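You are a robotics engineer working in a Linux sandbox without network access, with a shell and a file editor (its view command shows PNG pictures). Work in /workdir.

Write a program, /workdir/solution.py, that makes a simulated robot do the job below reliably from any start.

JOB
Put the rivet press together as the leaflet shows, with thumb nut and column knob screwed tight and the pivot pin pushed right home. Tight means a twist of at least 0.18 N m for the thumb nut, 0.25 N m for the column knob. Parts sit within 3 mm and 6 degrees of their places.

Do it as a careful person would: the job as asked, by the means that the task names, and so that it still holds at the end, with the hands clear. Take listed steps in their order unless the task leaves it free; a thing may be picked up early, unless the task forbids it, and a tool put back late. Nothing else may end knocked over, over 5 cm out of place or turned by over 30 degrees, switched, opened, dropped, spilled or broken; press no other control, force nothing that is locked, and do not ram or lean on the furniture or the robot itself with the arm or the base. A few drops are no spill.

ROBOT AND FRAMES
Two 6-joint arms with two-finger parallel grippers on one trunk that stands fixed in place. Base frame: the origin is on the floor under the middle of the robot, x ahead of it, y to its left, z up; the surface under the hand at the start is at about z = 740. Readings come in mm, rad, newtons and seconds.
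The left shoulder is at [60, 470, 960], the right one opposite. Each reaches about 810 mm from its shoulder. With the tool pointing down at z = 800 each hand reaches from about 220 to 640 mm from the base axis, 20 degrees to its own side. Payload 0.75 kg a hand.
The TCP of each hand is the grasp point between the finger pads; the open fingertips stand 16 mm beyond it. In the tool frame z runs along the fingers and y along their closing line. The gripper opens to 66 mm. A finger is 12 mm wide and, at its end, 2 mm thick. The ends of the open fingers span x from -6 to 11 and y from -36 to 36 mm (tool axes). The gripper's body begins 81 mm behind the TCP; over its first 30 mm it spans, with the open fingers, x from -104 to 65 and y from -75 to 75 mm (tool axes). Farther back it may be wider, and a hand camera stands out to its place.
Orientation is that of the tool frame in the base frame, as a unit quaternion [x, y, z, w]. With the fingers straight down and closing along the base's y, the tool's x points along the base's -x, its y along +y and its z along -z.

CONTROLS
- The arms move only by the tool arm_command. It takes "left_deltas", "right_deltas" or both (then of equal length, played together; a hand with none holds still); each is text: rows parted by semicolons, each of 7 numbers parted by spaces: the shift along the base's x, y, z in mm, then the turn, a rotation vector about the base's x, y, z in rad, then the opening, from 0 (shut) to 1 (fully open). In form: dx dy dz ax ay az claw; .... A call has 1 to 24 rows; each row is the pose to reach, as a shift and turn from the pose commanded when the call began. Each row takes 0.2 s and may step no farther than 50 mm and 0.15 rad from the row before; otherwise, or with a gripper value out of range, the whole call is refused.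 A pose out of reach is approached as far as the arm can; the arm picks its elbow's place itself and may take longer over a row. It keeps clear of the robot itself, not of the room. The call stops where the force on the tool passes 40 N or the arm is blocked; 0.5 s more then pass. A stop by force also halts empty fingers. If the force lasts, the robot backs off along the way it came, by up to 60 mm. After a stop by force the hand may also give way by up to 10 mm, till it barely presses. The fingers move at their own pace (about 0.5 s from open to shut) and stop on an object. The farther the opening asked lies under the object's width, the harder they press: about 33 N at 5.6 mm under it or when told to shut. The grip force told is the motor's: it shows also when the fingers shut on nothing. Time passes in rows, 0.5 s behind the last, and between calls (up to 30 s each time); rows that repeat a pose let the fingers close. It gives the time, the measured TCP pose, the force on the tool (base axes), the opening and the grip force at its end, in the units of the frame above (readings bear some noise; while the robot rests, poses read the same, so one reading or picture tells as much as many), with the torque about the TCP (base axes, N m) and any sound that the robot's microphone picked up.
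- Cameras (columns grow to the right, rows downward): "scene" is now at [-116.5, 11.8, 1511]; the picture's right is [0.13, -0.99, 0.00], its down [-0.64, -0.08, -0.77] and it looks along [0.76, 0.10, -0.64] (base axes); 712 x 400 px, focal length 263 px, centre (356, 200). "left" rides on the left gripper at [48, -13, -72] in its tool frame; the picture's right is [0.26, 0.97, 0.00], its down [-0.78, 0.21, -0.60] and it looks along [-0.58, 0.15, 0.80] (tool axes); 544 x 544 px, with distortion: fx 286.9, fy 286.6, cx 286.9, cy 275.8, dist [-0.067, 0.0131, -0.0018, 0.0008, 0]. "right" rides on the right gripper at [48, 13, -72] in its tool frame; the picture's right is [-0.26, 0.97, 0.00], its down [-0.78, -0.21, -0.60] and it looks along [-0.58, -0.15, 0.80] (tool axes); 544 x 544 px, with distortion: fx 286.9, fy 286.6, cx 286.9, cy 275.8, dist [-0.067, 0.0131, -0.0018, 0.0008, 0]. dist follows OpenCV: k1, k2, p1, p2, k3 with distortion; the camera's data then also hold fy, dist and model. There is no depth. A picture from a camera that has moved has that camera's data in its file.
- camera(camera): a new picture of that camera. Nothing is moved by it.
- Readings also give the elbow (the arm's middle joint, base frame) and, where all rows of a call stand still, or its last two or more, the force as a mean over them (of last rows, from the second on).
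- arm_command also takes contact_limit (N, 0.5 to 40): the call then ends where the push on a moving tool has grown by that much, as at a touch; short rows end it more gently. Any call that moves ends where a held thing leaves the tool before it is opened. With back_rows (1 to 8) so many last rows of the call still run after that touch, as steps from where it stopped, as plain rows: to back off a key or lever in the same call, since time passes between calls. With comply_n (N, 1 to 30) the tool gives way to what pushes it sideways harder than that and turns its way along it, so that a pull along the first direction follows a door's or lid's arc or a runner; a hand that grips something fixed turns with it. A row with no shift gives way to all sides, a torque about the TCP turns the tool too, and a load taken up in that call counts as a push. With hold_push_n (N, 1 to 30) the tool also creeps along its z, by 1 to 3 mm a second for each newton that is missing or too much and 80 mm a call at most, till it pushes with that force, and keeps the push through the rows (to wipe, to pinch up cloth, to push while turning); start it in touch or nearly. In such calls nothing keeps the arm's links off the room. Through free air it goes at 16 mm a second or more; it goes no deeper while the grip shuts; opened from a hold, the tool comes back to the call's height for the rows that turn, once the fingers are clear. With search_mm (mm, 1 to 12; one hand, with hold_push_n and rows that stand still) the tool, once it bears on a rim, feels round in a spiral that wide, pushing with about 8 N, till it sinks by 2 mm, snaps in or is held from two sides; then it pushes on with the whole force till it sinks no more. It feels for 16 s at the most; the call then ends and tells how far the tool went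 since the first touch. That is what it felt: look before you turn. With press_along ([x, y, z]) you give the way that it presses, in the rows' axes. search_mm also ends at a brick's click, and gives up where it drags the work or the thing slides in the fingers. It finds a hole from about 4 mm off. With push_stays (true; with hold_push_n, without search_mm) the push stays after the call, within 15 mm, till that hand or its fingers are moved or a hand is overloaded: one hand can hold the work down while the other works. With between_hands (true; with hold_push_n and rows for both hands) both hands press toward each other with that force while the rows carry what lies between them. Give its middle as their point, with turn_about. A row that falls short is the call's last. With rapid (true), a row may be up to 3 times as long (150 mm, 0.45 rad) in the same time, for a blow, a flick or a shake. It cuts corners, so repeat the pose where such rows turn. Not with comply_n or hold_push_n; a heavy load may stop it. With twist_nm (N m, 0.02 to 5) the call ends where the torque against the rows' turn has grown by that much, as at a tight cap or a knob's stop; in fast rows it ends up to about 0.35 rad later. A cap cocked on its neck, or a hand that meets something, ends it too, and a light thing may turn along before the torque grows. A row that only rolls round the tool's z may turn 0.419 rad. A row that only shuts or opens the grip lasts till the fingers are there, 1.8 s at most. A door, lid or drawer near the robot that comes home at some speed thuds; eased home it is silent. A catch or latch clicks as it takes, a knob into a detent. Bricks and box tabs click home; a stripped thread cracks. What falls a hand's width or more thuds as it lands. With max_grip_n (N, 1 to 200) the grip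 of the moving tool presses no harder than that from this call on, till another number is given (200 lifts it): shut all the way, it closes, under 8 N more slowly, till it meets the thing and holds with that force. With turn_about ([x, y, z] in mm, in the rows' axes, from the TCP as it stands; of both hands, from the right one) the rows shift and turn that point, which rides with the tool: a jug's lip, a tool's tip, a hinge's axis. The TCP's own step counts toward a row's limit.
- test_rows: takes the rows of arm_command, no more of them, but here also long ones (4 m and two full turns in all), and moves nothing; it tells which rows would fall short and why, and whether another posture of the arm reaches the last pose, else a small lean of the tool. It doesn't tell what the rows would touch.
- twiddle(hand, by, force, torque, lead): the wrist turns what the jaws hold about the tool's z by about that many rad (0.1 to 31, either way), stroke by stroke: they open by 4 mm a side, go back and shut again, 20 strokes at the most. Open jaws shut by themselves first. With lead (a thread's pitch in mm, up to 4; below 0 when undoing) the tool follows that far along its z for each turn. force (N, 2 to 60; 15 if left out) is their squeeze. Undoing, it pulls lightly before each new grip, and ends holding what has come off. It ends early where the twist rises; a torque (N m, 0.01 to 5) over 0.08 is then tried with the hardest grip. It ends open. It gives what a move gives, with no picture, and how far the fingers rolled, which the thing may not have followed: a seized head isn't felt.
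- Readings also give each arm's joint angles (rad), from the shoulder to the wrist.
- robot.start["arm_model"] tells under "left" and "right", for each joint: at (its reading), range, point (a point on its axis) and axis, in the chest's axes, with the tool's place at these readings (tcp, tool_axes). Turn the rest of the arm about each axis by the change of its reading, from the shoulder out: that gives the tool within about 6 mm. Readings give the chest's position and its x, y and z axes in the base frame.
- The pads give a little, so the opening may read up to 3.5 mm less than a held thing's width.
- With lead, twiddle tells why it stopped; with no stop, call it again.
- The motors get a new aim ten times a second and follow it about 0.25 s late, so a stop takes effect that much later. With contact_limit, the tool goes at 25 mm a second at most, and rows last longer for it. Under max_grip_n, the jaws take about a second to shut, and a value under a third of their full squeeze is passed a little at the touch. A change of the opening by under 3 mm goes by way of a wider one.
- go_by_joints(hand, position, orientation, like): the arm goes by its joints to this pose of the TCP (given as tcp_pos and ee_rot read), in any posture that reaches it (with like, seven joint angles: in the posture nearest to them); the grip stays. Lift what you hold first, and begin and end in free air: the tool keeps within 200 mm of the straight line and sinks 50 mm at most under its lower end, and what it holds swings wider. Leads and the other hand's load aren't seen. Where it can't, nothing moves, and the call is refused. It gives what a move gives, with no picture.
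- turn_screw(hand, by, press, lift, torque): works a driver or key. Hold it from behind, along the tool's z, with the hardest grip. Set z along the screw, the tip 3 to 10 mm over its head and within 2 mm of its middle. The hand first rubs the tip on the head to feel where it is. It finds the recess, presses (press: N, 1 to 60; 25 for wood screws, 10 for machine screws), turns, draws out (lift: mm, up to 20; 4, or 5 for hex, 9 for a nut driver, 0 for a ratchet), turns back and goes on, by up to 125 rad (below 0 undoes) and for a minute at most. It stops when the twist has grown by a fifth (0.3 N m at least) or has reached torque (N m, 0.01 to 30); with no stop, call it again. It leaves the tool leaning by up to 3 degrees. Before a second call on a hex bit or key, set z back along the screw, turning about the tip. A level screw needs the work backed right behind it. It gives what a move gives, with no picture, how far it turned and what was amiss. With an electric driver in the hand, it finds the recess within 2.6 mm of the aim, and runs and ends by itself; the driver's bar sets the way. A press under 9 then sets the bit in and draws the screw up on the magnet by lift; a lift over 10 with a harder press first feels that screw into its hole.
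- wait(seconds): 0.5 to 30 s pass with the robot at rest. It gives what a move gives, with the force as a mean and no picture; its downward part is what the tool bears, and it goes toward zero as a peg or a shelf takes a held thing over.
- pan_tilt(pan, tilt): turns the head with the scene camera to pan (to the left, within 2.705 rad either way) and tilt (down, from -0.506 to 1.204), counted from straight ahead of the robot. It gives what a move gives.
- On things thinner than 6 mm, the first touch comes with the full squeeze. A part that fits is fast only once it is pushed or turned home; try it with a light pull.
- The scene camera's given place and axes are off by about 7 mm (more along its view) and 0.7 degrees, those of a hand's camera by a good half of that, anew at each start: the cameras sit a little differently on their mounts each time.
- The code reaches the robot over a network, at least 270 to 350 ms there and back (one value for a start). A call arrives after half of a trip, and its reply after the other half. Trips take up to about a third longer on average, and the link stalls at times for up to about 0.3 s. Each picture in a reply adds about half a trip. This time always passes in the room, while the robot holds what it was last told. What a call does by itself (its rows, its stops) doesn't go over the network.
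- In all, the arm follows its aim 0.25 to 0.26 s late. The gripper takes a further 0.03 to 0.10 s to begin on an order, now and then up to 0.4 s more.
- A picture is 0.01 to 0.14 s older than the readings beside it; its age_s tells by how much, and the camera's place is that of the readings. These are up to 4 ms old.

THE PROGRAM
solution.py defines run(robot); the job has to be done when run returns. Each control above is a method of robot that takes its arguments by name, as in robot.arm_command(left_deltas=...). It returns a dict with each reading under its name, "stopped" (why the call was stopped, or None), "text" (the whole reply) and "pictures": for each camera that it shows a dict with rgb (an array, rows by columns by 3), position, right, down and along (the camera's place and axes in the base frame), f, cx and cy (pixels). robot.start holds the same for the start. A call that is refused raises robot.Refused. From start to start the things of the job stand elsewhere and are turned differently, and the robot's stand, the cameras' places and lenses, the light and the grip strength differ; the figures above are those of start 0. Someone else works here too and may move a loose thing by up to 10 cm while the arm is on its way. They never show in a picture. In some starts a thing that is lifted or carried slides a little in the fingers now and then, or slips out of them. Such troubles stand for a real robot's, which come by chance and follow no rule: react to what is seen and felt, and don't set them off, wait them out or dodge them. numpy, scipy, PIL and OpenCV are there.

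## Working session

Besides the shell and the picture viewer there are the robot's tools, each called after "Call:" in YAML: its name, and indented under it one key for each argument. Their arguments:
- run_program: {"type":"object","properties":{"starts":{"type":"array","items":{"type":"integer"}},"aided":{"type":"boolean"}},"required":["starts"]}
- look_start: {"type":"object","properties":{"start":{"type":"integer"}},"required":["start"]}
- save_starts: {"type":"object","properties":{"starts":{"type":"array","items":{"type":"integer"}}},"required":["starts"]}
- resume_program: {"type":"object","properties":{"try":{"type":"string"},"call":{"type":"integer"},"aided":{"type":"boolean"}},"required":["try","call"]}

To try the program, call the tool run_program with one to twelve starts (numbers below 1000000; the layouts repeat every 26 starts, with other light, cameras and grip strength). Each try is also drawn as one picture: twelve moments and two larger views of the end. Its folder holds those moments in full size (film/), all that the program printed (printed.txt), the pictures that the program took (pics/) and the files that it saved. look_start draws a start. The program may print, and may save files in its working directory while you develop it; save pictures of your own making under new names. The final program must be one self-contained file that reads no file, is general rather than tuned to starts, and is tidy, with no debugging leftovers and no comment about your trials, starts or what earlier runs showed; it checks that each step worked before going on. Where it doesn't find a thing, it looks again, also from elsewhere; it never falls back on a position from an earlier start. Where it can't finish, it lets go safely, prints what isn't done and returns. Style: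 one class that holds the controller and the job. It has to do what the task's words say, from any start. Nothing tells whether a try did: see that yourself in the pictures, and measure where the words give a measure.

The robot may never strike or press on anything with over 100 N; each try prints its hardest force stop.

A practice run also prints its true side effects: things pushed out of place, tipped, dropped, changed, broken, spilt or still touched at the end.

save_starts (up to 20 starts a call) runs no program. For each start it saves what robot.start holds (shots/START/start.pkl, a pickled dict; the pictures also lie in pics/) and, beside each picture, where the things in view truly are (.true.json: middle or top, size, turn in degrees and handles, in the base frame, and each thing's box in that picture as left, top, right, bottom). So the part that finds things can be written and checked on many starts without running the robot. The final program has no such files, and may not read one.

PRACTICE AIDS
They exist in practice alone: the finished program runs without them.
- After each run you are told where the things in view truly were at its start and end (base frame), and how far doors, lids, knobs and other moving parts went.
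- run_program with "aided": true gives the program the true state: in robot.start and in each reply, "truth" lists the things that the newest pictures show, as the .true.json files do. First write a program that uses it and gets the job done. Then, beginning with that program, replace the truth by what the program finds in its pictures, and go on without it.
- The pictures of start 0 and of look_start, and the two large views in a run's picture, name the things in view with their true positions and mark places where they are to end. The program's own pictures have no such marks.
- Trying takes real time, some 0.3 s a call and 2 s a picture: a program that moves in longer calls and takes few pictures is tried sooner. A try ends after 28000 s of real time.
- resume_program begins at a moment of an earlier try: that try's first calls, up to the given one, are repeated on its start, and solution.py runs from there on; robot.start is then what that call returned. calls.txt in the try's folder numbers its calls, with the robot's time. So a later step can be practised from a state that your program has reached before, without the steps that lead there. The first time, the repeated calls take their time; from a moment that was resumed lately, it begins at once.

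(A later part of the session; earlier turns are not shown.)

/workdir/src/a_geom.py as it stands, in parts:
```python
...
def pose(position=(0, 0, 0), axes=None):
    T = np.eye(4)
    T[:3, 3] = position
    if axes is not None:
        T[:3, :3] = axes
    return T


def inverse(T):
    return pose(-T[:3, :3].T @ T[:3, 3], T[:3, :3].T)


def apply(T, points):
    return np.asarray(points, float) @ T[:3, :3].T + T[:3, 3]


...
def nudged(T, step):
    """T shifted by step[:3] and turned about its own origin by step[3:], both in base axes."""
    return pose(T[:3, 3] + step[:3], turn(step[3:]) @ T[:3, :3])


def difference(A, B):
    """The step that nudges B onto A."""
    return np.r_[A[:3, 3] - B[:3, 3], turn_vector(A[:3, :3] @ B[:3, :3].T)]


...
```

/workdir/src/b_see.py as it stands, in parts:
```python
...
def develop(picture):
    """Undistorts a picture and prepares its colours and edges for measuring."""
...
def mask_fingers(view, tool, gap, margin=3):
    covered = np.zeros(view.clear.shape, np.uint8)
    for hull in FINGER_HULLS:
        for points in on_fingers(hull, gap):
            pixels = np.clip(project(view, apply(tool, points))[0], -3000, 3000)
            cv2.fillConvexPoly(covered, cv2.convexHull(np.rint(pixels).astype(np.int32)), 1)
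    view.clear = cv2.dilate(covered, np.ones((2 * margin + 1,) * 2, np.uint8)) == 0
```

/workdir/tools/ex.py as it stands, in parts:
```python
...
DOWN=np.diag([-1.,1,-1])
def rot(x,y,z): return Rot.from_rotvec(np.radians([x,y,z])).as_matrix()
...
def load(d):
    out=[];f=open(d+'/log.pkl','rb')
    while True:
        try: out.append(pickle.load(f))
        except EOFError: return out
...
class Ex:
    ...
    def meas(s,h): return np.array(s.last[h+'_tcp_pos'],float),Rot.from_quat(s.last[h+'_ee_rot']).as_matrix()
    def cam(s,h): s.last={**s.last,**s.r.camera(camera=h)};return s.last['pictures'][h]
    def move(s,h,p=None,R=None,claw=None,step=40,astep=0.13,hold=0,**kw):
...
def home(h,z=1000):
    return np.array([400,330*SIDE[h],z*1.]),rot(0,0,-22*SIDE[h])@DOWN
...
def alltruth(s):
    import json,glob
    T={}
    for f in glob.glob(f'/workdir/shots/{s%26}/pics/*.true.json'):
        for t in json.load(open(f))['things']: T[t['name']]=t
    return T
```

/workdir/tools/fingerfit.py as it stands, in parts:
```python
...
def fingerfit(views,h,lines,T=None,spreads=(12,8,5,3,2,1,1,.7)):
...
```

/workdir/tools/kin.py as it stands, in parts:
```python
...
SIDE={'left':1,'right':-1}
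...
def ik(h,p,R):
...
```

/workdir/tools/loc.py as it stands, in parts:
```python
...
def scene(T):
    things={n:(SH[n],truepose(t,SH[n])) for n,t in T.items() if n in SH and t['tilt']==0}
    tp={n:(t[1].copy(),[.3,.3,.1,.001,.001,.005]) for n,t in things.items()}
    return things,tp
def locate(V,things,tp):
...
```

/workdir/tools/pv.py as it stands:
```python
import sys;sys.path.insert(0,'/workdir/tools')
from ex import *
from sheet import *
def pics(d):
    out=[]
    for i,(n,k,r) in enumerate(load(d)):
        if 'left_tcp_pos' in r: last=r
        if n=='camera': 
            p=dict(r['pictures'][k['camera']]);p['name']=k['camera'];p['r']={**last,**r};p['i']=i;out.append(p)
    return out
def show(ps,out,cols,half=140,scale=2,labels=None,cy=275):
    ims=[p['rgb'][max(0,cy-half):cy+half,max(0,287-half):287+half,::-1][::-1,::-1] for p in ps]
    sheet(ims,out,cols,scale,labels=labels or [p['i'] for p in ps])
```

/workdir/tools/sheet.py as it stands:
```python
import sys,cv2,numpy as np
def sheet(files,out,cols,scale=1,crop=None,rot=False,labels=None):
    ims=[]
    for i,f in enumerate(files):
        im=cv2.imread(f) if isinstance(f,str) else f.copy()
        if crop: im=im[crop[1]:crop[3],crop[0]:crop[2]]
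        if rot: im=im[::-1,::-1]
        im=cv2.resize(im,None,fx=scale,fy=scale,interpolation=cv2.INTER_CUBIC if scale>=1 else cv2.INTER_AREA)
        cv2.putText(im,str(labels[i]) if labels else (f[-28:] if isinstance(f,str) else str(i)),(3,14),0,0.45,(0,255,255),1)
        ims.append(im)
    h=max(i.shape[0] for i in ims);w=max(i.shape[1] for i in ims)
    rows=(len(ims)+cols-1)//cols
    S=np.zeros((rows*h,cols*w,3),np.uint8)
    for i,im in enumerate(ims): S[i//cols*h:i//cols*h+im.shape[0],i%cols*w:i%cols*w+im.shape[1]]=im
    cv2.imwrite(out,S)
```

```bash
cd /workdir; cat > tools/stic.py <<'E'
import sys;sys.path[:0]=['/workdir/tools','/workdir/src']
from ex import *
np.set_printoptions(precision=1,linewidth=200)
L=load(sys.argv[1]);st=L[0][2]
cmd={h:(np.array(st[h+'_tcp_pos']),Rot.from_quat(st[h+'_ee_rot']).as_matrix()) for h in SIDE}
prev={h:ik(h,*cmd[h]) for h in SIDE}
for i,(n,k,r) in enumerate(L):
    if n!='arm_command': continue
    for h in SIDE:
        if h+'_deltas' in k:
            row=np.array(k[h+'_deltas'].split(';')[-1].split(),float)
            cmd[h]=(cmd[h][0]+row[:3],Rot.from_rotvec(row[3:6]).as_matrix()@cmd[h][1])
            qc=ik(h,*cmd[h]);qm=ik(h,np.array(r[h+'_tcp_pos']),Rot.from_quat(r[h+'_ee_rot']).as_matrix())
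            if i<int(sys.argv[2]): print(i,h[0],'moved',(qm-prev[h])*1e3,'cmd-q',(qc-qm)*1e3,np.array(r[h+'_ft_force']))
            prev[h]=qm
print(L[40][2]['text'])
E
python3 tools/stic.py runs/008_start20 140 | awk 'NR<5 || NR>12' | cut -c1-170 | head -120
```

```text
1 r moved [-555.3 -372.9  539.    18.  -157.9 -940.9] cmd-q [  8.6 -24.2  20.4 -18.6 -17.2  10.3] [5.3 1.5 1.3]
2 l moved [   5.1   16.   127.4    8.3 -164.4 -374.3] cmd-q [  8.4   5.6  14.6  -6.5 -10.9   5.8] [ 0.9 -0.4  1.2]
3 l moved [ -385.4  -603.9   700.5    29.5 -1033.9   -42.6] cmd-q [  3.3  -9.6  10.4 -36.3 -13.9  42.1] [ 4.3 -0.4  1.7]
4 l moved [-4.5 -2.9  5.3 11.2 -6.8 -8.7] cmd-q [  7.7  -6.7   5.1 -47.5  -7.2  50.8] [ 2.7 -0.1  1.9]
20 r moved [  3.   -0.6   1.1 -14.7   0.9  16.4] cmd-q [  8.4  -4.8  14.2 -54.8 -20.2  54.2] [ 1.5 -1.2 -0.1]
22 r moved [ -4.5  -1.1   0.4  45.5   2.  -47.7] cmd-q [  13.    -3.7   13.8 -100.3  -22.2  102. ] [ 3.5  0.9 -0.2]
24 r moved [ 12.7  -0.3   0.1 -69.3  -1.6  73.8] cmd-q [  0.3  -3.5  13.7 -31.  -20.7  28.1] [ 0.9 -0.9 -0.7]
26 r moved [ -6.8  -0.4  -0.   25.5   0.9 -26. ] cmd-q [  7.1  -3.   13.8 -56.6 -21.6  54.1] [ 2.7 -0.8  0.2]
27 l moved [  921.5   952.7 -1167.2   -79.9  1164.2   980.5] cmd-q [ -1.1  10.8 -22.9  13.2  14.9   0.1] [-3.7  4.3 -2.5]
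28 r moved [ 924.6  590.8 -907.8  206.1  733.8 -642.4] cmd-q [ 18.6   0.6  12.4 -27.7 -29.8  14.8] [-2.  -3.  -3.1]
30 l moved [   -7.8     9.7   -20.     31.     25.3 -1830.8] cmd-q [  6.8   1.1  -2.8 -17.9 -10.5  -1.7] [-2.7  3.4 -2.6]
32 l moved [   4.5    0.6   -1.1  -17.9   -8.9 1561.9] cmd-q [ 2.2  0.5 -1.8  0.  -1.5  7.2] [-2.3  2.6 -0.1]
34 l moved [  10.2    2.6   -2.6  -18.1   13.  1577.6] cmd-q [ -8.   -2.2   0.9  18.2 -14.6   0.4] [-2.1  3.  -1.6]
36 l moved [ 0.2  1.2 -1.9  0.1  0.8 10.2] cmd-q [ -8.2  -3.4   2.8  18.1 -15.3  -9.7] [-0.8  2.  -0.6]
38 r moved [-532.2   14.8  212.1 -245.2  298.1  690.3] cmd-q [  5.2  10.6  13.2 -17.1 -16.4  12.8] [-3.5 -2.1 -0.8]
39 l moved [ -126.6  -213.6   473.2    21.4  -259.4 -2131.6] cmd-q [ -2.1 -17.6   1.3  -3.4   0.2  -5.8] [ 3.6 -4.2 -0.1]
40 l moved [  -2.2   34.7  115.9    1.1 -181.9   -3.2] cmd-q [ 0.1 21.2 -3.6 -4.5 -2.4 -2.6] [ 1.2 -0.7  1.7]
41 l moved [ 0.   2.3  1.5  0.  -3.8 -0. ] cmd-q [ 0.1 18.8 -5.1 -4.5  1.4 -2.6] [ 1.8 -0.6  1. ]
43 l moved [-2.6  2.1  1.7  1.  -2.  -3.7] cmd-q [ -0.9  20.8 -12.9  -5.5   5.4  -2.4] [-0.4  0.9  1.6]
44 l moved [-3.2  7.1 -1.5 -1.2  1.6 -0.1] cmd-q [ -1.2  17.9 -17.6  -4.3   5.9  -5.8] [-3.1  2.   0.3]
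45 l moved [-4.7  1.2 -1.   0.  -0.2 -4.7] cmd-q [ -0.1  20.9 -22.8  -4.3   8.1  -4.7] [-2.8  2.7 -1.1]
46 l moved [-2.9  5.3 -4.2 -1.1  1.5 -2.4] cmd-q [ -0.7  19.7 -24.9  -3.2   8.7  -5.8] [-3.3  2.8 -0.1]
47 l moved [-3.8  5.8 -7.4  1.2 -1.  -6.9] cmd-q [ -0.3  18.2 -23.8  -4.4  11.8  -2.3] [-3.3  2.9 -0.9]
48 l moved [-2.1  2.9 -6.5  0.   3.6 -2.1] cmd-q [ -1.7  19.5 -23.6  -4.4  10.3  -3.7] [-3.4  2.7 -0.9]
50 l moved [-0.2  0.7 -1.9 -0.   1.1 -0.2] cmd-q [  1.9  14.5 -15.4  -4.4   7.   -0.1] [-1.3  2.2 -0.1]
51 l moved [0. 0. 0. 0. 0. 0.] cmd-q [ 5.4 10.4 -9.1 -4.4  4.9  3.3] [0.  1.1 0.3]
52 l moved [ 1.6 -0.2  1.4 -0.  -1.2  1.6] cmd-q [ 7.3  6.4 -4.3 -4.4  4.1  5.2] [ 1.8 -0.8  2. ]
53 l moved [ 4.1  1.3  0.7 -0.2  2.5  4.2] cmd-q [ 6.6  0.9  1.2 -4.2 -0.5  4.5] [ 2.6 -2.   1.4]
54 l moved [ 4.5 -1.6  7.6 -1.1 -3.4  5. ] cmd-q [ 5.6 -1.6 -0.2 -3.   0.9  3. ] [ 2.5 -1.6  0.5]
55 l moved [3.9 0.7 5.  0.8 0.6 3.5] cmd-q [ 5.3 -6.4  0.9 -3.8 -1.7  3.1] [ 2.6 -2.2  0.4]
57 l moved [ 3.5 -0.9 12.4  0.8 -5.2  1.2] cmd-q [ 5.3 -9.6 -5.4 -4.7  1.5  5.4] [ 4.2 -3.4 -0.6]
58 l moved [ 2.4 -0.5  6.9  1.  -4.5  1.9] cmd-q [  6.5 -13.2  -6.2  -5.7   4.1   7.1] [ 2.2 -2.9  0.8]
59 l moved [ 4.6 -0.5  3.5 -3.   0.5  7.9] cmd-q [  5.5 -16.7  -3.6  -2.7   1.6   2.8] [ 3.9 -3.2  0.7]
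60 l moved [ 4.3 -2.2  2.5  2.1 -1.2  1.4] cmd-q [  4.9 -18.6  -0.2  -4.8   0.9   5. ] [ 3.3 -3.6  0.2]
61 l moved [ 6.7 -5.4  7.7 -0.9  0.3  7.1] cmd-q [  1.9 -17.2  -2.   -3.9  -1.3   1.6] [ 3.9 -3.  -1.2]
62 l moved [ 2.1 -5.4  5.4  1.1 -2.6  1.6] cmd-q [  3.5 -15.8  -1.5  -5.   -0.6   3.7] [ 4.1 -4.2 -0.2]
64 l moved [ 0.4 -0.6  1.3  0.  -0.7  0.4] cmd-q [ -0.6 -11.1  -8.8  -5.    2.   -0.4] [ 2.  -1.2 -0.7]
65 l moved [-2.5 -0.9  0.2 -0.   0.7 -0.6] cmd-q [ -1.8  -6.2 -14.9  -4.9   3.2  -3.4] [-1.3  0.4 -0.7]
66 l moved [-4.3  0.4 -2.9 -1.1  0.7 -5.7] cmd-q [ -1.1  -2.5 -18.   -3.8   4.4  -1.4] [-1.9  2.2 -2.1]
67 l moved [-4.8 -0.6 -3.4  2.1 -1.4 -5.8] cmd-q [  0.    2.2 -20.7  -5.9   7.7   0.7] [-1.9  2.8 -1.1]
68 l moved [-3.   1.4 -7.  -2.   2.  -2. ] cmd-q [ -0.6   4.9 -19.7  -3.9   7.6  -0.9] [-2.4  2.2 -1.9]
69 l moved [-3.6 -1.2 -4.3 -0.9 -0.8 -1.3] cmd-q [ -0.6  10.2 -21.5  -3.1  10.4  -3.2] [-2.6  2.8 -1.1]
71 l moved [-0.4  1.  -3.  -0.   2.  -0.4] cmd-q [ -0.2   9.2 -18.5  -3.1   8.4  -2.8] [-2.6  2.6 -1.9]
73 l moved [-2.  -0.1 -0.9  2.   0.2 -3. ] cmd-q [ -1.8   5.2 -11.5  -5.1   6.2  -3.4] [ 0.1 -0.1  0.4]
74 l moved [-6.1 -0.7  0.3 -0.   0.5 -6.1] cmd-q [ 0.7  1.8 -5.7 -5.1  3.8 -0.9] [ 0.4 -1.1  0.5]
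75 l moved [-1.8  1.2 -0.6 -2.1  0.3 -0.8] cmd-q [-1.2 -3.4  0.9 -3.1  1.6 -3.7] [ 1.7 -1.4  0.9]
76 l moved [-5.2 -1.7  7.1  1.9 -1.7 -6.1] cmd-q [ 0.4 -5.8 -0.2 -4.9  1.4 -1.3] [ 2.  -2.7  0.5]
77 l moved [-4.   0.6  5.5  0.7  0.1 -6.2] cmd-q [  0.7 -10.4   0.2  -5.6  -0.7   1.3] [ 3.4 -3.8  0.1]
78 l moved [-4.7  0.6  7.6 -0.6  0.8 -4.4] cmd-q [  1.7 -15.   -1.5  -5.   -3.3   1.9] [ 2.4 -3.3 -0.8]
80 l moved [-1.3 -1.9  2.8  1.1 -3.5 -1.8] cmd-q [  6.7  -9.1 -10.2  -6.2   2.    7.5] [ 0.9 -0.3 -1.8]
81 l moved [ 2.   0.1 -1.3  0.   1.2  2. ] cmd-q [  8.3  -5.2 -14.8  -6.2   2.8   9.2] [-1.7  1.8 -1.9]
82 l moved [ 4.2  0.1 -4.4 -1.8  0.6  5. ] cmd-q [  7.8  -1.3 -16.4  -4.4   4.1   7.8] [-1.6  2.7 -0.8]
83 l moved [ 5.6  0.8 -5.1  0.3 -0.3  5.5] cmd-q [  5.9   2.  -17.3  -4.7   6.2   6. ] [-1.9  3.8 -1.1]
84 l moved [ 3.9 -1.2 -1.7  0.2 -1.6  3.8] cmd-q [  5.5   7.2 -21.6  -4.9   9.8   5.8] [-2.8  2.3 -1.2]
85 l moved [ 3.3  0.9 -5.8  1.1  2.3  2.8] cmd-q [  5.8  10.5 -21.9  -6.1   9.5   6.5] [-3.6  3.7 -0.8]
87 l moved [ 5.3 -0.5 -7.2 -0.8  1.4  5.7] cmd-q [  4.1  15.1 -20.9  -5.2  10.2   4.4] [-4.   3.5 -1.5]
88 l moved [ 3.8  3.5 -5.2 -0.   1.6  3.8] cmd-q [  3.9  15.7 -21.9  -5.2  10.6   4.2] [-2.9  3.3 -0.4]
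89 l moved [ 4.5  3.4 -4.3 -0.   0.9  4.5] cmd-q [  2.9  16.5 -23.8  -5.2  11.7   3.2] [-3.1  2.9 -0.2]
90 l moved [ 1.2  4.5 -6.3 -0.   1.8  1.2] cmd-q [  5.2  16.2 -23.8  -5.2  12.    5.4] [-4.   4.7 -0.4]
91 l moved [ 3.   2.8 -7.1 -0.   4.3  3. ] cmd-q [  5.6  17.6 -23.   -5.2   9.8   5.9] [-3.3  2.2 -1.6]
92 l moved [ 4.4  3.6 -5.3 -0.   1.7  4.4] cmd-q [  4.7  18.2 -24.   -5.1  10.2   4.9] [-2.4  3.2 -1.6]
94 l moved [ 0.7  1.2 -2.9 -0.   1.7  0.7] cmd-q [  0.6  12.8 -14.7  -5.1   6.4   0.8] [-1.1  1.4 -0.4]
95 l moved [-0.2 -0.2  0.3  0.  -0.1 -0.2] cmd-q [-2.7  8.8 -8.7 -5.1  4.4 -2.5] [ 0.  -1.1  0.6]
96 l moved [-5.3  1.   1.9 -0.   1.6 -3.4] cmd-q [-1.   3.7 -4.4 -5.1  0.7 -2.7] [ 2.1 -2.7  1.2]
97 l moved [-2.5 -1.1  6.9 -1.1 -3.1 -3.9] cmd-q [-2.   0.7 -5.1 -4.   1.8 -2.2] [ 1.6 -2.4  1.1]
98 l moved [-4.3  1.4  6.7  0.8 -1.7 -4.7] cmd-q [-1.2 -4.8 -5.6 -4.9  1.4 -1.1] [ 3.3 -2.5  1.2]
99 l moved [-2.2 -0.8  6.1 -1.1 -2.6 -1.7] cmd-q [-2.6 -8.2 -5.5 -3.8  2.1 -3. ] [ 2.3 -2.8 -0.6]
101 l moved [-1.3 -1.   2.3  2.  -2.1 -0.4] cmd-q [-1.3 -7.2 -7.8 -5.8  4.2 -2.6] [ 2.6 -2.5  0.4]
103 l moved [ 0.1  0.9  0.1 -1.1  1.6 -1.2] cmd-q [ -1.5 -11.1 -11.   -4.7   8.6  -1.4] [ 3.3 -3.4 -1.3]
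104 l moved [-2.3 -1.1  0.9  1.9  3.8 -1.3] cmd-q [  0.8 -13.  -15.   -6.6  10.9  -0.1] [ 1.2 -1.1 -1.5]
105 l moved [ 1.1 -1.   0.5 -1.2  7.7  1.7] cmd-q [ -0.3 -14.9 -18.6  -5.4   9.3  -1.8] [-0.4 -0.7 -3.1]
106 l moved [ 0.1 -1.1 -2.4 -0.1  8.   0.2] cmd-q [ -0.3 -16.7 -19.4  -5.2   7.4  -1.9] [-0.4  0.7 -3. ]
107 l moved [-0.4 -2.9  0.2 -0.   2.7 -0.3] cmd-q [  0.  -16.6 -22.9  -5.2  10.7  -1.6] [ 0.4  0.1 -3.1]
108 l moved [-0.2 -2.8 -3.3 -0.   6.1 -0.1] cmd-q [  0.2 -16.5 -22.8  -5.2  10.7  -1.4] [-0.7  0.4 -2.7]
110 l moved [-0.1 -0.8 -1.8 -0.9  0.8  0.3] cmd-q [  0.3 -12.9 -17.7  -4.3   3.7  -1.8] [ 0.1 -0.3 -1.5]
111 l moved [-0.5  0.  -1.2  1.1 -1.5 -1. ] cmd-q [  0.8 -10.1 -13.3  -5.3  -0.9  -0.8] [ 1.5 -2.  -1.2]
112 l moved [-0.4  0.4 -1.1  1.2 -6.5 -0.9] cmd-q [ 1.2 -7.6 -9.  -6.5 -0.5  0.1] [ 2.6 -2.6  0.7]
113 l moved [ 0.2 -0.2  0.2 -0.8 -6.3  0.5] cmd-q [ 1.  -4.6 -6.  -5.7 -0.3 -0.4] [ 2.9 -1.4 -0.4]
114 l moved [ 0.4 -0.1  0.5 -0.9 -2.2  0.8] cmd-q [ 0.6 -1.5 -3.4 -4.8 -4.1 -1.3] [ 1.3 -0.8 -0.5]
115 l moved [  0.4  -1.1   3.5  -1.8 -10.5   1.2] cmd-q [ 0.1  2.5 -3.8 -3.1  0.3 -2.5] [ 2.1 -1.5  0.8]
117 l moved [-1.1 -0.5  3.3  2.  -3.7 -2.1] cmd-q [ 1.2  6.  -4.1 -5.1 -2.  -0.4] [ 2.2 -1.9  0.9]
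118 l moved [ 0.1  0.3 -0.9  0.1 -3.9  0. ] cmd-q [ 1.1  8.7 -0.2 -5.2 -4.1 -0.5] [ 1.9 -1.9  0.9]
119 l moved [-0.9  1.2  5.7  0.  -6.9 -0.9] cmd-q [ 2.  10.6 -3.  -5.3 -3.2  0.5] [ 0.4 -2.1  2. ]
120 l moved [ 1.1 -0.1  2.8 -0.8 -9.   1.4] cmd-q [ 0.9 13.8 -2.9 -4.5 -0.2 -1. ] [ 1.1 -0.1  1.7]
121 l moved [ 0.   2.4  1.3  0.  -3.7 -0. ] cmd-q [ 0.9 14.6 -1.4 -4.5 -2.5 -1. ] [ 0.4 -0.3  1.8]
122 l moved [-0.5  3.   0.4  0.  -3.4 -0.6] cmd-q [ 1.4 14.7  1.  -4.5 -5.1 -0.4] [1.4 0.  3. ]
124 l moved [ 0.4  0.3  2.2  0.  -2.5  0.3] cmd-q [ 1.1 11.3 -4.  -4.5  3.5 -0.8] [-1.2  1.1  0.5]
125 l moved [-0.6  1.  -1.1  1.   1.9 -1.1] cmd-q [ 1.7  7.1 -5.8 -5.5  7.5  0.3] [ 0.3  0.4 -0.5]
126 l moved [-0.6 -0.6  2.   0.8  4.9 -0.9] cmd-q [  2.2   4.6 -10.7  -6.3   8.7   1.3] [-1.5 -0.2 -1.3]
127 l moved [ 0.2  0.4 -1.7 -1.3  8.4  0.8] cmd-q [  2.1   1.1 -11.9  -5.    6.2   0.4] [-0.7  1.7 -1.2]
128 l moved [ 1.   0.2 -0.6 -0.1  4.9  1. ] cmd-q [  1.1  -2.1 -14.3  -4.9   7.4  -0.6] [-1.2  0.6 -0.3]
129 l moved [-1.1 -0.1 -0.9  0.8  7.3 -1.4] cmd-q [  2.2  -5.  -16.4  -5.6   6.1   0.8] [-1.4  0.  -0.9]
131 l moved [  -2.8   -0.4   -2.4    4.6    5.8 -349.1] cmd-q [  5.   -4.7 -13.9 -10.2   0.3   0.9] [-1.7  2.  -1.7]
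133 l moved [ -1.4  -1.9  -1.8   2.3   0.1 330.9] cmd-q [  6.4  -2.8 -12.2 -12.5   0.2  19. ] [-1.8  1.8 -1.1]
135 l moved [  2.9   0.2  -1.5 -11.1  -4.6 357. ] cmd-q [  3.5  -3.  -10.6  -1.4   4.8  11.1] [ 1.  -1.1 -0.1]
137 l moved [  2.6   0.9  -2.1  -3.    2.2 354. ] cmd-q [ 0.9 -3.9 -8.5  1.6  2.6  6.2] [ 0.9  0.6 -0.8]
139 l moved [  -0.1   -1.5    1.4    1.8   -2.6 -336.8] cmd-q [ 1.  -2.4 -9.9 -0.2  5.2 -6.1] [ 1.9 -1.4 -0.2]
time: 62.1
left_tcp_pos: [339.1, 189.8, 907.4]
left_ee_rot: [0.34, 0.941, -0.005, 0.006]
left_ft_force: [1.2, -0.7, 1.7]
left_torque: [0.13, 0.05, -0.01]
left_finger_gap: 65.6
left_grasp_force: 0.1
left_joint angles: [0.785, 0.22, 0.0, 1.808, 0.003, 1.1, 0.091]
left_elbow: [146.4, 383.5, 1240.1]
right_tcp_pos: [399.8, -329.7, 1007.4]
right_ee_rot: [-0.192, 0.981, 0.008, 0.0]
right_ft_force: [-2.4, -0.7, -1.1]
right_torque: [0.07, -0.06, -0.02]
right_finger_gap: 66.0
right_grasp_force: 0.1
right_joint angles: [0.382, 0.04, 0.0, 1.7, 0.017, 1.4, -0.007]
right_elbow: [126.2, -441.6, 1258.9]
left joints allow a turn about the tool's z of: [3.142, -2.967]
chest position: [-0.1, 0.2, 959.9]
chest axes: [[1.0, 0.0, 0.0], [0.0, 1.0, 0.0], [0.0, 0.0, 1.0]]
head pan, tilt: [0.499, 0.812]
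```

```bash
cd /workdir; cat > solution.py <<'E'
import sys,os
sys.path.insert(0,'/workdir/tools')
from ex import *
def run(robot):
    e=Ex(robot);out=open('out.txt','w');h='right'
    def say(tag,r=None):
        r=r or e.last
        f=[t for t in r.get('truth',[]) if t['name']=='press foot']
        print(tag,r['stopped'],r[h+'_tcp_pos'],r.get(h+'_mean force'),r[h+'_ft_force'],r[h+'_torque'],r[h+'_finger_gap'],r[h+'_grasp_force'],[(t['centre'],t['yaw'],t['tilt']) for t in f],file=out,flush=True)
    e.move('left',[300,450,1000],DOWN);e.move('right',*home('right'))
    R=rot(0,0,86)@DOWN;p=np.array([370,-37,838.])
    e.move(h,p+[0,0,70],R);e.cam(h);say('above')
    e.move(h,p,R,hold=3);say('at');e.cam(h)
    e.move(h,claw=0,hold=6);say('shut');e.cam(h)
    for dz in (5,10,15,20,30,45):
        e.move(h,p+[0,0,dz],hold=4);e.cam('scene');say('lift %d'%dz)
    e.cam(h)
    e.move(h,p,hold=4,step=8);e.cam('scene');say('down')
    for k in range(1,7):
        e.move(h,p+[-8*k,-15*k,0],rot(0,0,86-8*k)@DOWN,hold=3,step=6);e.cam('scene');say('drag %d'%k)
    e.cam(h)
    e.move(h,claw=1,hold=3);e.move(h,e.cmd[h][0]+[0,0,90]);e.cam('scene');say('end')
    r=e.r.twiddle(hand=h,by=3,lead=1,torque=0.2);print(r['text'],file=out)
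E
```

```text
(no output)
```

Call:
run_program:
  starts: [9]
  aided: true

```text
start 9: the program ran to its end; ended at 59 s after 40 calls; force stops 0; side effects: none; picture: runs/009_start9/film.png
truly, at the start (base frame, mm): press foot middle [425.0, -41.0, 805.0], turned 86.0 degrees; brass die middle [528.0, 136.0, 763.0], turned -122.0 degrees; edge guide middle [419.0, 222.0, 762.0], turned -55.0 degrees; column spacer middle [566.0, 411.0, 772.0], turned 104.0 degrees; press head middle [371.0, -302.0, 784.0], turned -151.0 degrees; return spring middle [612.0, -58.0, 753.0], turned 75.0 degrees; press ram middle [672.0, -319.0, 785.0], turned 137.0 degrees; press lever middle [543.0, -345.0, 785.0], turned -90.0 degrees; pivot pin middle [478.0, -259.0, 765.0], turned 156.0 degrees; thumb nut middle [560.0, 231.0, 767.0], turned -15.0 degrees; column knob middle [614.0, 128.0, 764.0], turned 127.0 degrees; ram board middle [543.0, -270.0, 759.0], turned -90.0 degrees; die board middle [543.0, 230.0, 750.0], turned -90.0 degrees
truly, at the end (base frame, mm): press foot middle [418.0, -48.0, 805.0], turned 91.0 degrees; brass die middle [528.0, 136.0, 763.0], turned -122.0 degrees; edge guide middle [419.0, 222.0, 762.0], turned -55.0 degrees; column spacer middle [566.0, 411.0, 772.0], turned 104.0 degrees; press head middle [371.0, -302.0, 784.0], turned -151.0 degrees; return spring middle [612.0, -58.0, 753.0], turned 75.0 degrees; press ram middle [672.0, -319.0, 785.0], turned 137.0 degrees; press lever middle [543.0, -345.0, 785.0], turned -90.0 degrees; pivot pin middle [478.0, -259.0, 765.0], turned 156.0 degrees; thumb nut middle [560.0, 231.0, 767.0], turned -15.0 degrees; column knob middle [614.0, 128.0, 764.0],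 turned 127.0 degrees; ram board middle [543.0, -270.0, 759.0], turned -90.0 degrees; navy mesh sample middle [259.0, 705.0, 757.0]; die board middle [543.0, 230.0, 750.0], turned -90.0 degrees; beige mesh sample middle [538.0, 709.0, 756.0]
STOP stopped in row 6 (right hand): the held thing left the tool; the commanded pose is now the measured one
```

```bash
cd /workdir; cat runs/009_start9/out.txt | cut -c1-250; python3 - <<'E'
import sys;sys.path[:0]=['/workdir/tools','/workdir/src']
from pv import *
P=[p for p in pics('runs/009_start9') if p['name']!='scene']
show(P,'v/a.png',3,half=270,scale=.8)
E
```

```text
above None [369.5, -40.3, 909.4] None [-5.3, -4.3, -1.1] [0.04, -0.07, -0.05] 65.9 0.0 [([425.0, -41.0, 805.0], 86.0, 0)]
at None [370.9, -37.5, 843.1] [0.78, 0.87, 1.46] [0.1, 1.3, 1.4] [-0.12, 0.06, -0.03] 65.9 0.0 [([425.0, -41.0, 805.0], 86.0, 0)]
shut None [367.5, -36.9, 841.7] [-0.78, 0.65, 7.94] [-1.6, 0.7, 8.9] [-0.19, -0.37, -0.05] 22.5 32.7 [([425.0, -41.0, 805.0], 86.0, 0)]
lift 5 None [367.4, -36.9, 841.7] [-2.48, -0.67, 2.84] [-2.2, -0.5, 2.9] [0.1, -0.66, -0.08] 22.5 33.4 [([425.0, -41.0, 805.0], 86.0, 0)]
lift 10 None [367.3, -37.0, 841.8] [-1.49, 1.15, -5.11] [-1.5, 1.1, -6.4] [0.21, -0.71, -0.08] 22.5 32.9 [([425.0, -41.0, 805.0], 86.0, 0)]
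lift 15 None [367.5, -37.7, 842.1] [-0.2, 1.9, -12.34] [-1.1, 1.4, -13.2] [0.31, -0.68, -0.04] 22.5 32.8 [([425.0, -41.0, 805.0], 86.0, 0)]
lift 20 None [366.5, -39.6, 842.4] [-0.97, 0.63, -15.93] [-0.9, 1.3, -15.1] [0.32, -0.63, 0.07] 22.7 33.0 [([424.0, -42.0, 805.0], 87.0, 0)]
lift 30 None [366.2, -44.0, 844.2] [-2.13, -3.68, -21.38] [-1.6, -3.5, -21.9] [0.22, -0.58, 0.1] 22.7 32.7 [([423.0, -45.0, 806.0], 89.0, 0)]
lift 45 None [369.2, -47.0, 850.4] [0.61, -3.32, -25.03] [1.8, -3.2, -24.8] [0.22, -0.53, 0.12] 22.3 32.8 [([424.0, -47.0, 809.0], 90.0, 3)]
down None [364.6, -43.2, 843.1] [-10.17, -11.97, 17.43] [-10.9, -11.7, 17.1] [-0.37, -0.05, 0.08] 22.9 32.7 [([421.0, -45.0, 805.0], 89.0, 0)]
drag 1 None [363.3, -44.0, 843.7] [9.19, 14.89, 5.93] [8.6, 15.1, 6.1] [-0.04, -0.35, 0.35] 22.7 33.6 [([421.0, -45.0, 805.0], 89.0, 0)]
drag 2 None [346.3, -63.8, 839.3] [1.25, 7.06, 5.26] [0.1, -1.5, -0.1] [0.05, 0.03, 0.02] 0.0 26.2 [([418.0, -48.0, 805.0], 91.0, 0)]
drag 3 None [344.1, -83.4, 828.2] [3.58, 4.74, -0.96] [3.2, 5.9, -0.9] [-0.08, 0.13, 0.0] 0.0 25.9 [([418.0, -48.0, 805.0], 91.0, 0)]
drag 4 None [336.1, -97.3, 830.4] [2.25, 3.42, -1.82] [1.6, 3.1, -1.6] [-0.01, -0.02, -0.01] 0.0 25.5 [([418.0, -48.0, 805.0], 91.0, 0)]
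drag 5 None [328.1, -111.9, 832.0] [2.7, 3.88, -1.24] [1.7, 4.4, -1.3] [-0.1, 0.09, 0.01] 0.0 25.6 [([418.0, -48.0, 805.0], 91.0, 0)]
drag 6 None [320.9, -127.0, 833.0] [2.71, 3.41, -1.43] [2.0, 3.5, -1.3] [0.05, 0.0, 0.03] 0.0 25.4 [([418.0, -48.0, 805.0], 91.0, 0)]
end None [320.5, -127.9, 918.6] None [0.0, -0.8, -2.0] [0.01, -0.09, 0.04] 65.7 0.2 [([418.0, -48.0, 805.0], 91.0, 0)]
time: 58.5
left_tcp_pos: [297.8, 450.6, 1003.9]
left_ee_rot: [0.0, 1.0, -0.006, -0.005]
left_ft_force: [-0.3, 0.3, -0.6]
left_mean force: [-0.03, 0.0, -0.19]
left_torque: [0.0, -0.01, -0.03]
left_finger_gap: 65.7
left_grasp_force: 0.1
left_joint angles: [0.07, -0.372, 0.0, 2.136, 0.012, 1.388, 0.066]
left_elbow: [6.7, 476.5, 1260.2]
right_tcp_pos: [321.4, -127.4, 922.4]
right_ee_rot: [-0.327, 0.945, -0.01, -0.003]
right_ft_force: [0.6, 1.9, -1.1]
right_mean force: [0.52, 1.05, -1.45]
right_torque: [0.01, -0.01, -0.01]
right_finger_gap: 0.0
right_grasp_force: 18.1
right_joint angles: [0.927, 0.326, 0.0, 1.597, -0.014, 1.236, 0.264]
right_elbow: [152.9, -347.6, 1226.0]
chest position: [0.1, -0.0, 959.9]
chest axes: [[1.0, 0.0, 0.0], [0.0, 1.0, 0.0], [0.0, 0.0, 1.0]]
head pan, tilt: [0.002, 0.709]
fingers rolled: 0.0
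strokes: 0
stopped: the jaws are shut, and hold nothing
```

View /workdir/v/a.png

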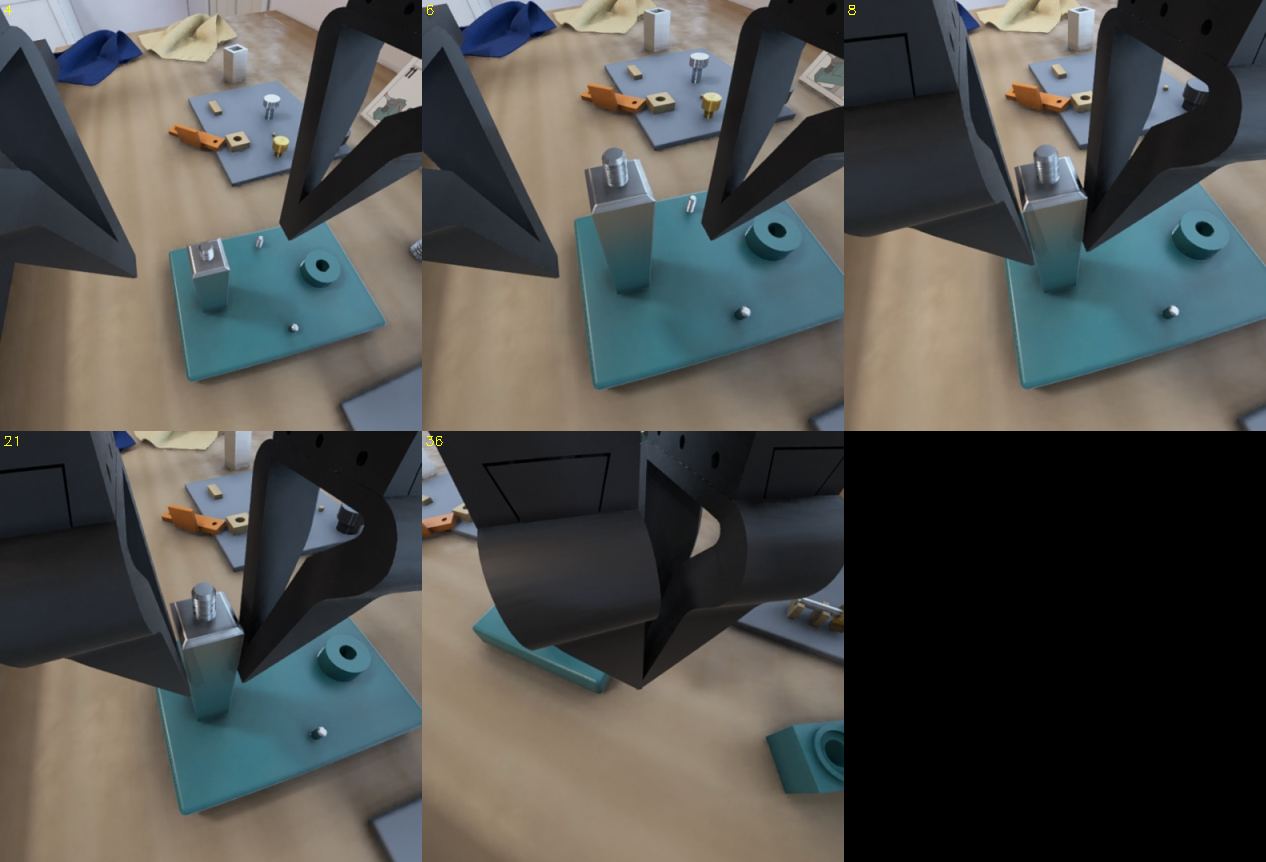

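```bash
cd /workdir
cat > solution.py <<'E'
import sys,os
sys.path[:0]=['/workdir/tools','/workdir/src']
from loc import *
def run(robot):
    e=Ex(robot);out=open('out.txt','w');h='left';st=robot.start
    def say(tag,r=None):
        r=r or e.last
        f=[t for t in r.get('truth',[]) if t['name']=='press foot']
        print(tag,r['stopped'],r[h+'_tcp_pos'],r.get(h+'_mean force'),r[h+'_torque'],r[h+'_finger_gap'],r[h+'_grasp_force'],[(t['centre'],t['yaw'],t['tilt']) for t in f],file=out,flush=True)
    mount=fingerfit([(develop(st['pictures'][h]),st[h+'_finger_gap'])],h,FINGER_LINES)[0]
    things,tp=scene(alltruth(15))
    def where():
        v=develop(e.cam(h));v.h=h;v.read=v.told@inverse(M[h]);v.mount=mount;v.T=v.read@mount;v.T0=v.T.copy();mask_fingers(v,v.read,e.last[h+'_finger_gap'])
        locate([v],things,tp);T=v.T@inverse(mount);print('q',v.q,difference(T,v.read),file=out);return T,v.read
    e.move('right',[300,-450,1000],DOWN);e.move('left',*home('left'))
    R=rot(0,0,-45)@rot(0,-20,0)@DOWN;p=apply(things['press foot'][1],[0,-50,27])-R@[2.7,0,14]
    e.move(h,p-R[:,2]*90,R,hold=2);T,read=where()
    g=pose(p,R);c=nudged(g,difference(read,T))
    e.move(h,c[:3,3]-c[:3,2]*30,c[:3,:3],hold=2);T,read=where();c=nudged(g,difference(pose(*e.cmd[h]),T))
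    p,R=c[:3,3],c[:3,:3]
    e.move(h,p,R,hold=2,step=10);say('at');e.cam(h)
    e.move(h,claw=0,hold=6);say('shut');e.cam(h)
    for k in range(1,12):
        e.move(h,p+[-22*k,-5*k,0],hold=3,step=6);e.cam('scene');say('drag %d'%k)
        if k%4==0: e.cam(h)
    e.move(h,*e.meas(h),hold=2)
    e.move(h,claw=1,hold=3);e.move(h,e.cmd[h][0]+[0,0,150]);e.cam('scene');say('end')
E
```

```text
(no output)
```

Call:
run_program:
  starts: [15]
  aided: true

```text
start 15: the program ran to its end; ended at 52 s after 38 calls; force stops 0; side effects: none; picture: runs/010_start15/film.png
truly, at the start (base frame, mm): press foot middle [566.0, 66.0, 805.0], turned -115.0 degrees; brass die middle [549.0, 514.0, 754.0], turned -158.0 degrees; edge guide middle [593.0, 208.0, 765.0], turned 158.0 degrees; column spacer middle [476.0, 316.0, 781.0], turned 100.0 degrees; press head middle [520.0, -89.0, 793.0], turned -99.0 degrees; return spring middle [698.0, -222.0, 753.0], turned -91.0 degrees; press ram middle [552.0, -344.0, 785.0], turned -83.0 degrees; press lever middle [543.0, -245.0, 785.0], turned -90.0 degrees; pivot pin middle [478.0, -159.0, 765.0], turned 159.0 degrees; thumb nut middle [545.0, 389.0, 767.0], turned -163.0 degrees; column knob middle [675.0, 363.0, 755.0], turned 170.0 degrees; die board middle [543.0, 330.0, 750.0], turned -90.0 degrees
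truly, at the end (base frame, mm): press foot middle [556.0, 67.0, 805.0], turned -112.0 degrees; edge guide middle [593.0, 208.0, 765.0], turned 158.0 degrees; column spacer middle [476.0, 316.0, 781.0], turned 100.0 degrees; press head middle [520.0, -89.0, 793.0], turned -99.0 degrees; return spring middle [698.0, -222.0, 753.0], turned -91.0 degrees; press ram middle [552.0, -344.0, 785.0], turned -83.0 degrees; press lever middle [543.0, -245.0, 785.0], turned -90.0 degrees; pivot pin middle [478.0, -159.0, 765.0], turned 159.0 degrees; column knob middle [675.0, 363.0, 755.0], turned 170.0 degrees; ram board middle [543.0, -170.0, 759.0], turned -90.0 degrees; die board middle [543.0, 330.0, 750.0], turned -90.0 degrees
STOP stopped in row 7 (left hand): the held thing left the tool; the commanded pose is now the measured one
```

```bash
cd /workdir; cat runs/010_start15/out.txt | cut -c1-250; python3 - <<'E'
import sys;sys.path[:0]=['/workdir/tools','/workdir/src']
from pv import *
P=[p for p in pics('runs/010_start15') if p['name']!='scene']
show(P,'v/a.png',3,half=200,scale=1)
E
```

```text
q 0.45976312295699084 [-3.69  4.38  8.79  0.05 -0.   -0.01]
q 0.3721821439810171 [-1.55  3.12  1.56 -0.    0.02 -0.02]
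at None [521.9, 88.3, 784.6] [-6.4, 5.37, 5.4] [-0.03, 0.22, -0.06] 66.0 0.0 [([566.0, 66.0, 805.0], -115.0, 0)]
shut None [521.9, 87.3, 784.2] [-5.98, 5.35, 4.97] [-0.31, 0.25, 0.01] 31.6 32.7 [([566.0, 66.0, 805.0], -115.0, 0)]
drag 1 None [521.0, 88.0, 784.4] [25.55, -11.43, -0.81] [-0.33, 0.19, 0.22] 31.5 32.9 [([566.0, 66.0, 805.0], -115.0, 0)]
drag 2 None [509.3, 93.6, 784.3] [27.85, -5.2, 0.15] [-0.34, 0.26, 0.12] 31.1 32.4 [([561.0, 68.0, 805.0], -114.0, 0)]
drag 3 None [468.2, 79.4, 783.3] [8.06, 7.78, 7.45] [-0.04, -0.1, 0.04] 0.0 23.1 [([556.0, 67.0, 805.0], -112.0, 0)]
drag 4 None [440.3, 67.5, 775.8] [3.16, -3.27, -1.09] [0.07, 0.07, 0.01] 0.0 23.6 [([556.0, 67.0, 805.0], -112.0, 0)]
drag 5 None [416.7, 65.2, 769.7] [3.83, -4.27, -2.23] [0.09, 0.09, 0.02] 0.0 23.2 [([556.0, 67.0, 805.0], -112.0, 0)]
drag 6 None [396.5, 60.7, 770.3] [3.43, -4.5, -2.37] [0.08, 0.03, 0.03] 0.0 23.1 [([556.0, 67.0, 805.0], -112.0, 0)]
drag 7 None [374.4, 56.3, 771.5] [3.1, -4.3, -2.35] [0.06, 0.04, 0.03] 0.0 23.4 [([556.0, 67.0, 805.0], -112.0, 0)]
drag 8 None [353.7, 50.4, 772.2] [2.7, -4.33, -2.26] [0.05, 0.03, 0.05] 0.0 23.3 [([556.0, 67.0, 805.0], -112.0, 0)]
drag 9 None [331.2, 45.7, 771.6] [2.43, -4.31, -2.47] [0.08, 0.04, 0.03] 0.0 23.0 [([556.0, 67.0, 805.0], -112.0, 0)]
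drag 10 None [310.6, 39.1, 773.5] [2.23, -4.14, -2.54] [-0.03, 0.02, -0.01] 0.0 23.3 [([556.0, 67.0, 805.0], -112.0, 0)]
drag 11 None [289.1, 35.0, 773.5] [1.83, -4.68, -2.36] [0.0, -0.02, -0.02] 0.0 23.5 [([556.0, 67.0, 805.0], -112.0, 0)]
end None [293.7, 38.4, 910.3] None [-0.06, -0.01, -0.01] 65.8 0.0 [([556.0, 67.0, 805.0], -112.0, 0)]
```

View /workdir/v/a.png

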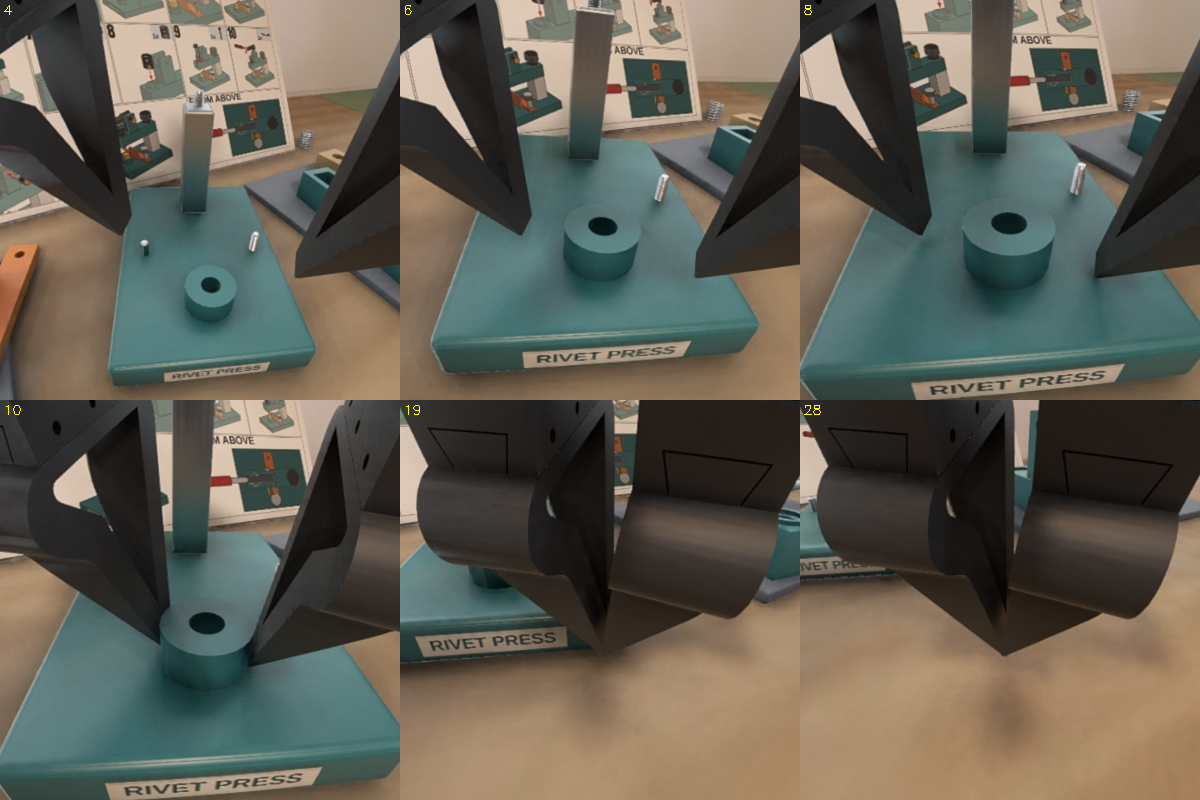

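```bash
cd /workdir; python3 - <<'E'
s=open('solution.py').read()
s=s.replace("rot(0,0,-45)@rot(0,-20,0)","rot(0,0,-85)@rot(0,-28,0)").replace("[0,-50,27]","[0,-50,26]")
s=s.replace("""        e.move(h,p+[-22*k,-5*k,0],hold=3,step=6);e.cam('scene');say('drag %d'%k)
""","""        if k>1:
            d=difference(pose(p+[-20*(k-1),-2*(k-1),0],R),pose(*e.meas(h)));lead+=.7*d*[0,1,1,1,1,1];print('  err',d*[1,1,1,57,57,57],file=out)
        else: lead=np.zeros(6)
        c=nudged(pose(p+[-20*k,-2*k,0],R),lead)
        e.move(h,c[:3,3],c[:3,:3],hold=3,step=5);e.cam('scene');say('drag %d'%k)
""")
open('solution.py','w').write(s)
E
```

```text
(no output)
```

Call:
run_program:
  starts: [15]
  aided: true

```text
start 15: the program ran to its end; ended at 68 s after 38 calls; force stops 0; side effects: none; picture: runs/011_start15/film.png
truly, at the start (base frame, mm): press foot middle [566.0, 66.0, 805.0], turned -115.0 degrees; brass die middle [549.0, 514.0, 754.0], turned -158.0 degrees; edge guide middle [593.0, 208.0, 765.0], turned 158.0 degrees; column spacer middle [476.0, 316.0, 781.0], turned 100.0 degrees; press head middle [520.0, -89.0, 793.0], turned -99.0 degrees; return spring middle [698.0, -222.0, 753.0], turned -91.0 degrees; press ram middle [552.0, -344.0, 785.0], turned -83.0 degrees; press lever middle [543.0, -245.0, 785.0], turned -90.0 degrees; pivot pin middle [478.0, -159.0, 765.0], turned 159.0 degrees; thumb nut middle [545.0, 389.0, 767.0], turned -163.0 degrees; column knob middle [675.0, 363.0, 755.0], turned 170.0 degrees; die board middle [543.0, 330.0, 750.0], turned -90.0 degrees
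truly, at the end (base frame, mm): press foot middle [546.0, 70.0, 805.0], turned -113.0 degrees; brass die middle [549.0, 514.0, 754.0], turned -158.0 degrees; edge guide middle [593.0, 208.0, 765.0], turned 158.0 degrees; column spacer middle [476.0, 316.0, 781.0], turned 100.0 degrees; press head middle [520.0, -89.0, 793.0], turned -99.0 degrees; return spring middle [698.0, -222.0, 753.0], turned -91.0 degrees; press ram middle [552.0, -344.0, 785.0], turned -83.0 degrees; press lever middle [543.0, -245.0, 785.0], turned -90.0 degrees; pivot pin middle [478.0, -159.0, 765.0], turned 159.0 degrees; thumb nut middle [545.0, 389.0, 767.0], turned -163.0 degrees; column knob middle [675.0, 363.0, 755.0], turned 170.0 degrees; die board middle [543.0, 330.0, 750.0], turned -90.0 degrees; leaflet middle [790.0, 19.0, 873.0], turned -91.0 degrees; ram board middle [543.0, -170.0, 759.0], turned -90.0 degrees
STOP stopped in row 6 (left hand): the arm was blocked; the commanded pose is now the measured one
STOP stopped in row 20 (left hand): the arm was blocked; the commanded pose is now the measured one
STOP stopped in row 20 (left hand): the arm was blocked; the commanded pose is now the measured one
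STOP stopped in row 20 (left hand): the arm was blocked; the commanded pose is now the measured one
STOP stopped in row 20 (left hand): the arm was blocked; the commanded pose is now the measured one
STOP stopped in row 20 (left hand): the arm was blocked; the commanded pose is now the measured one
STOP stopped in row 20 (left hand): the arm was blocked; the commanded pose is now the measured one
```

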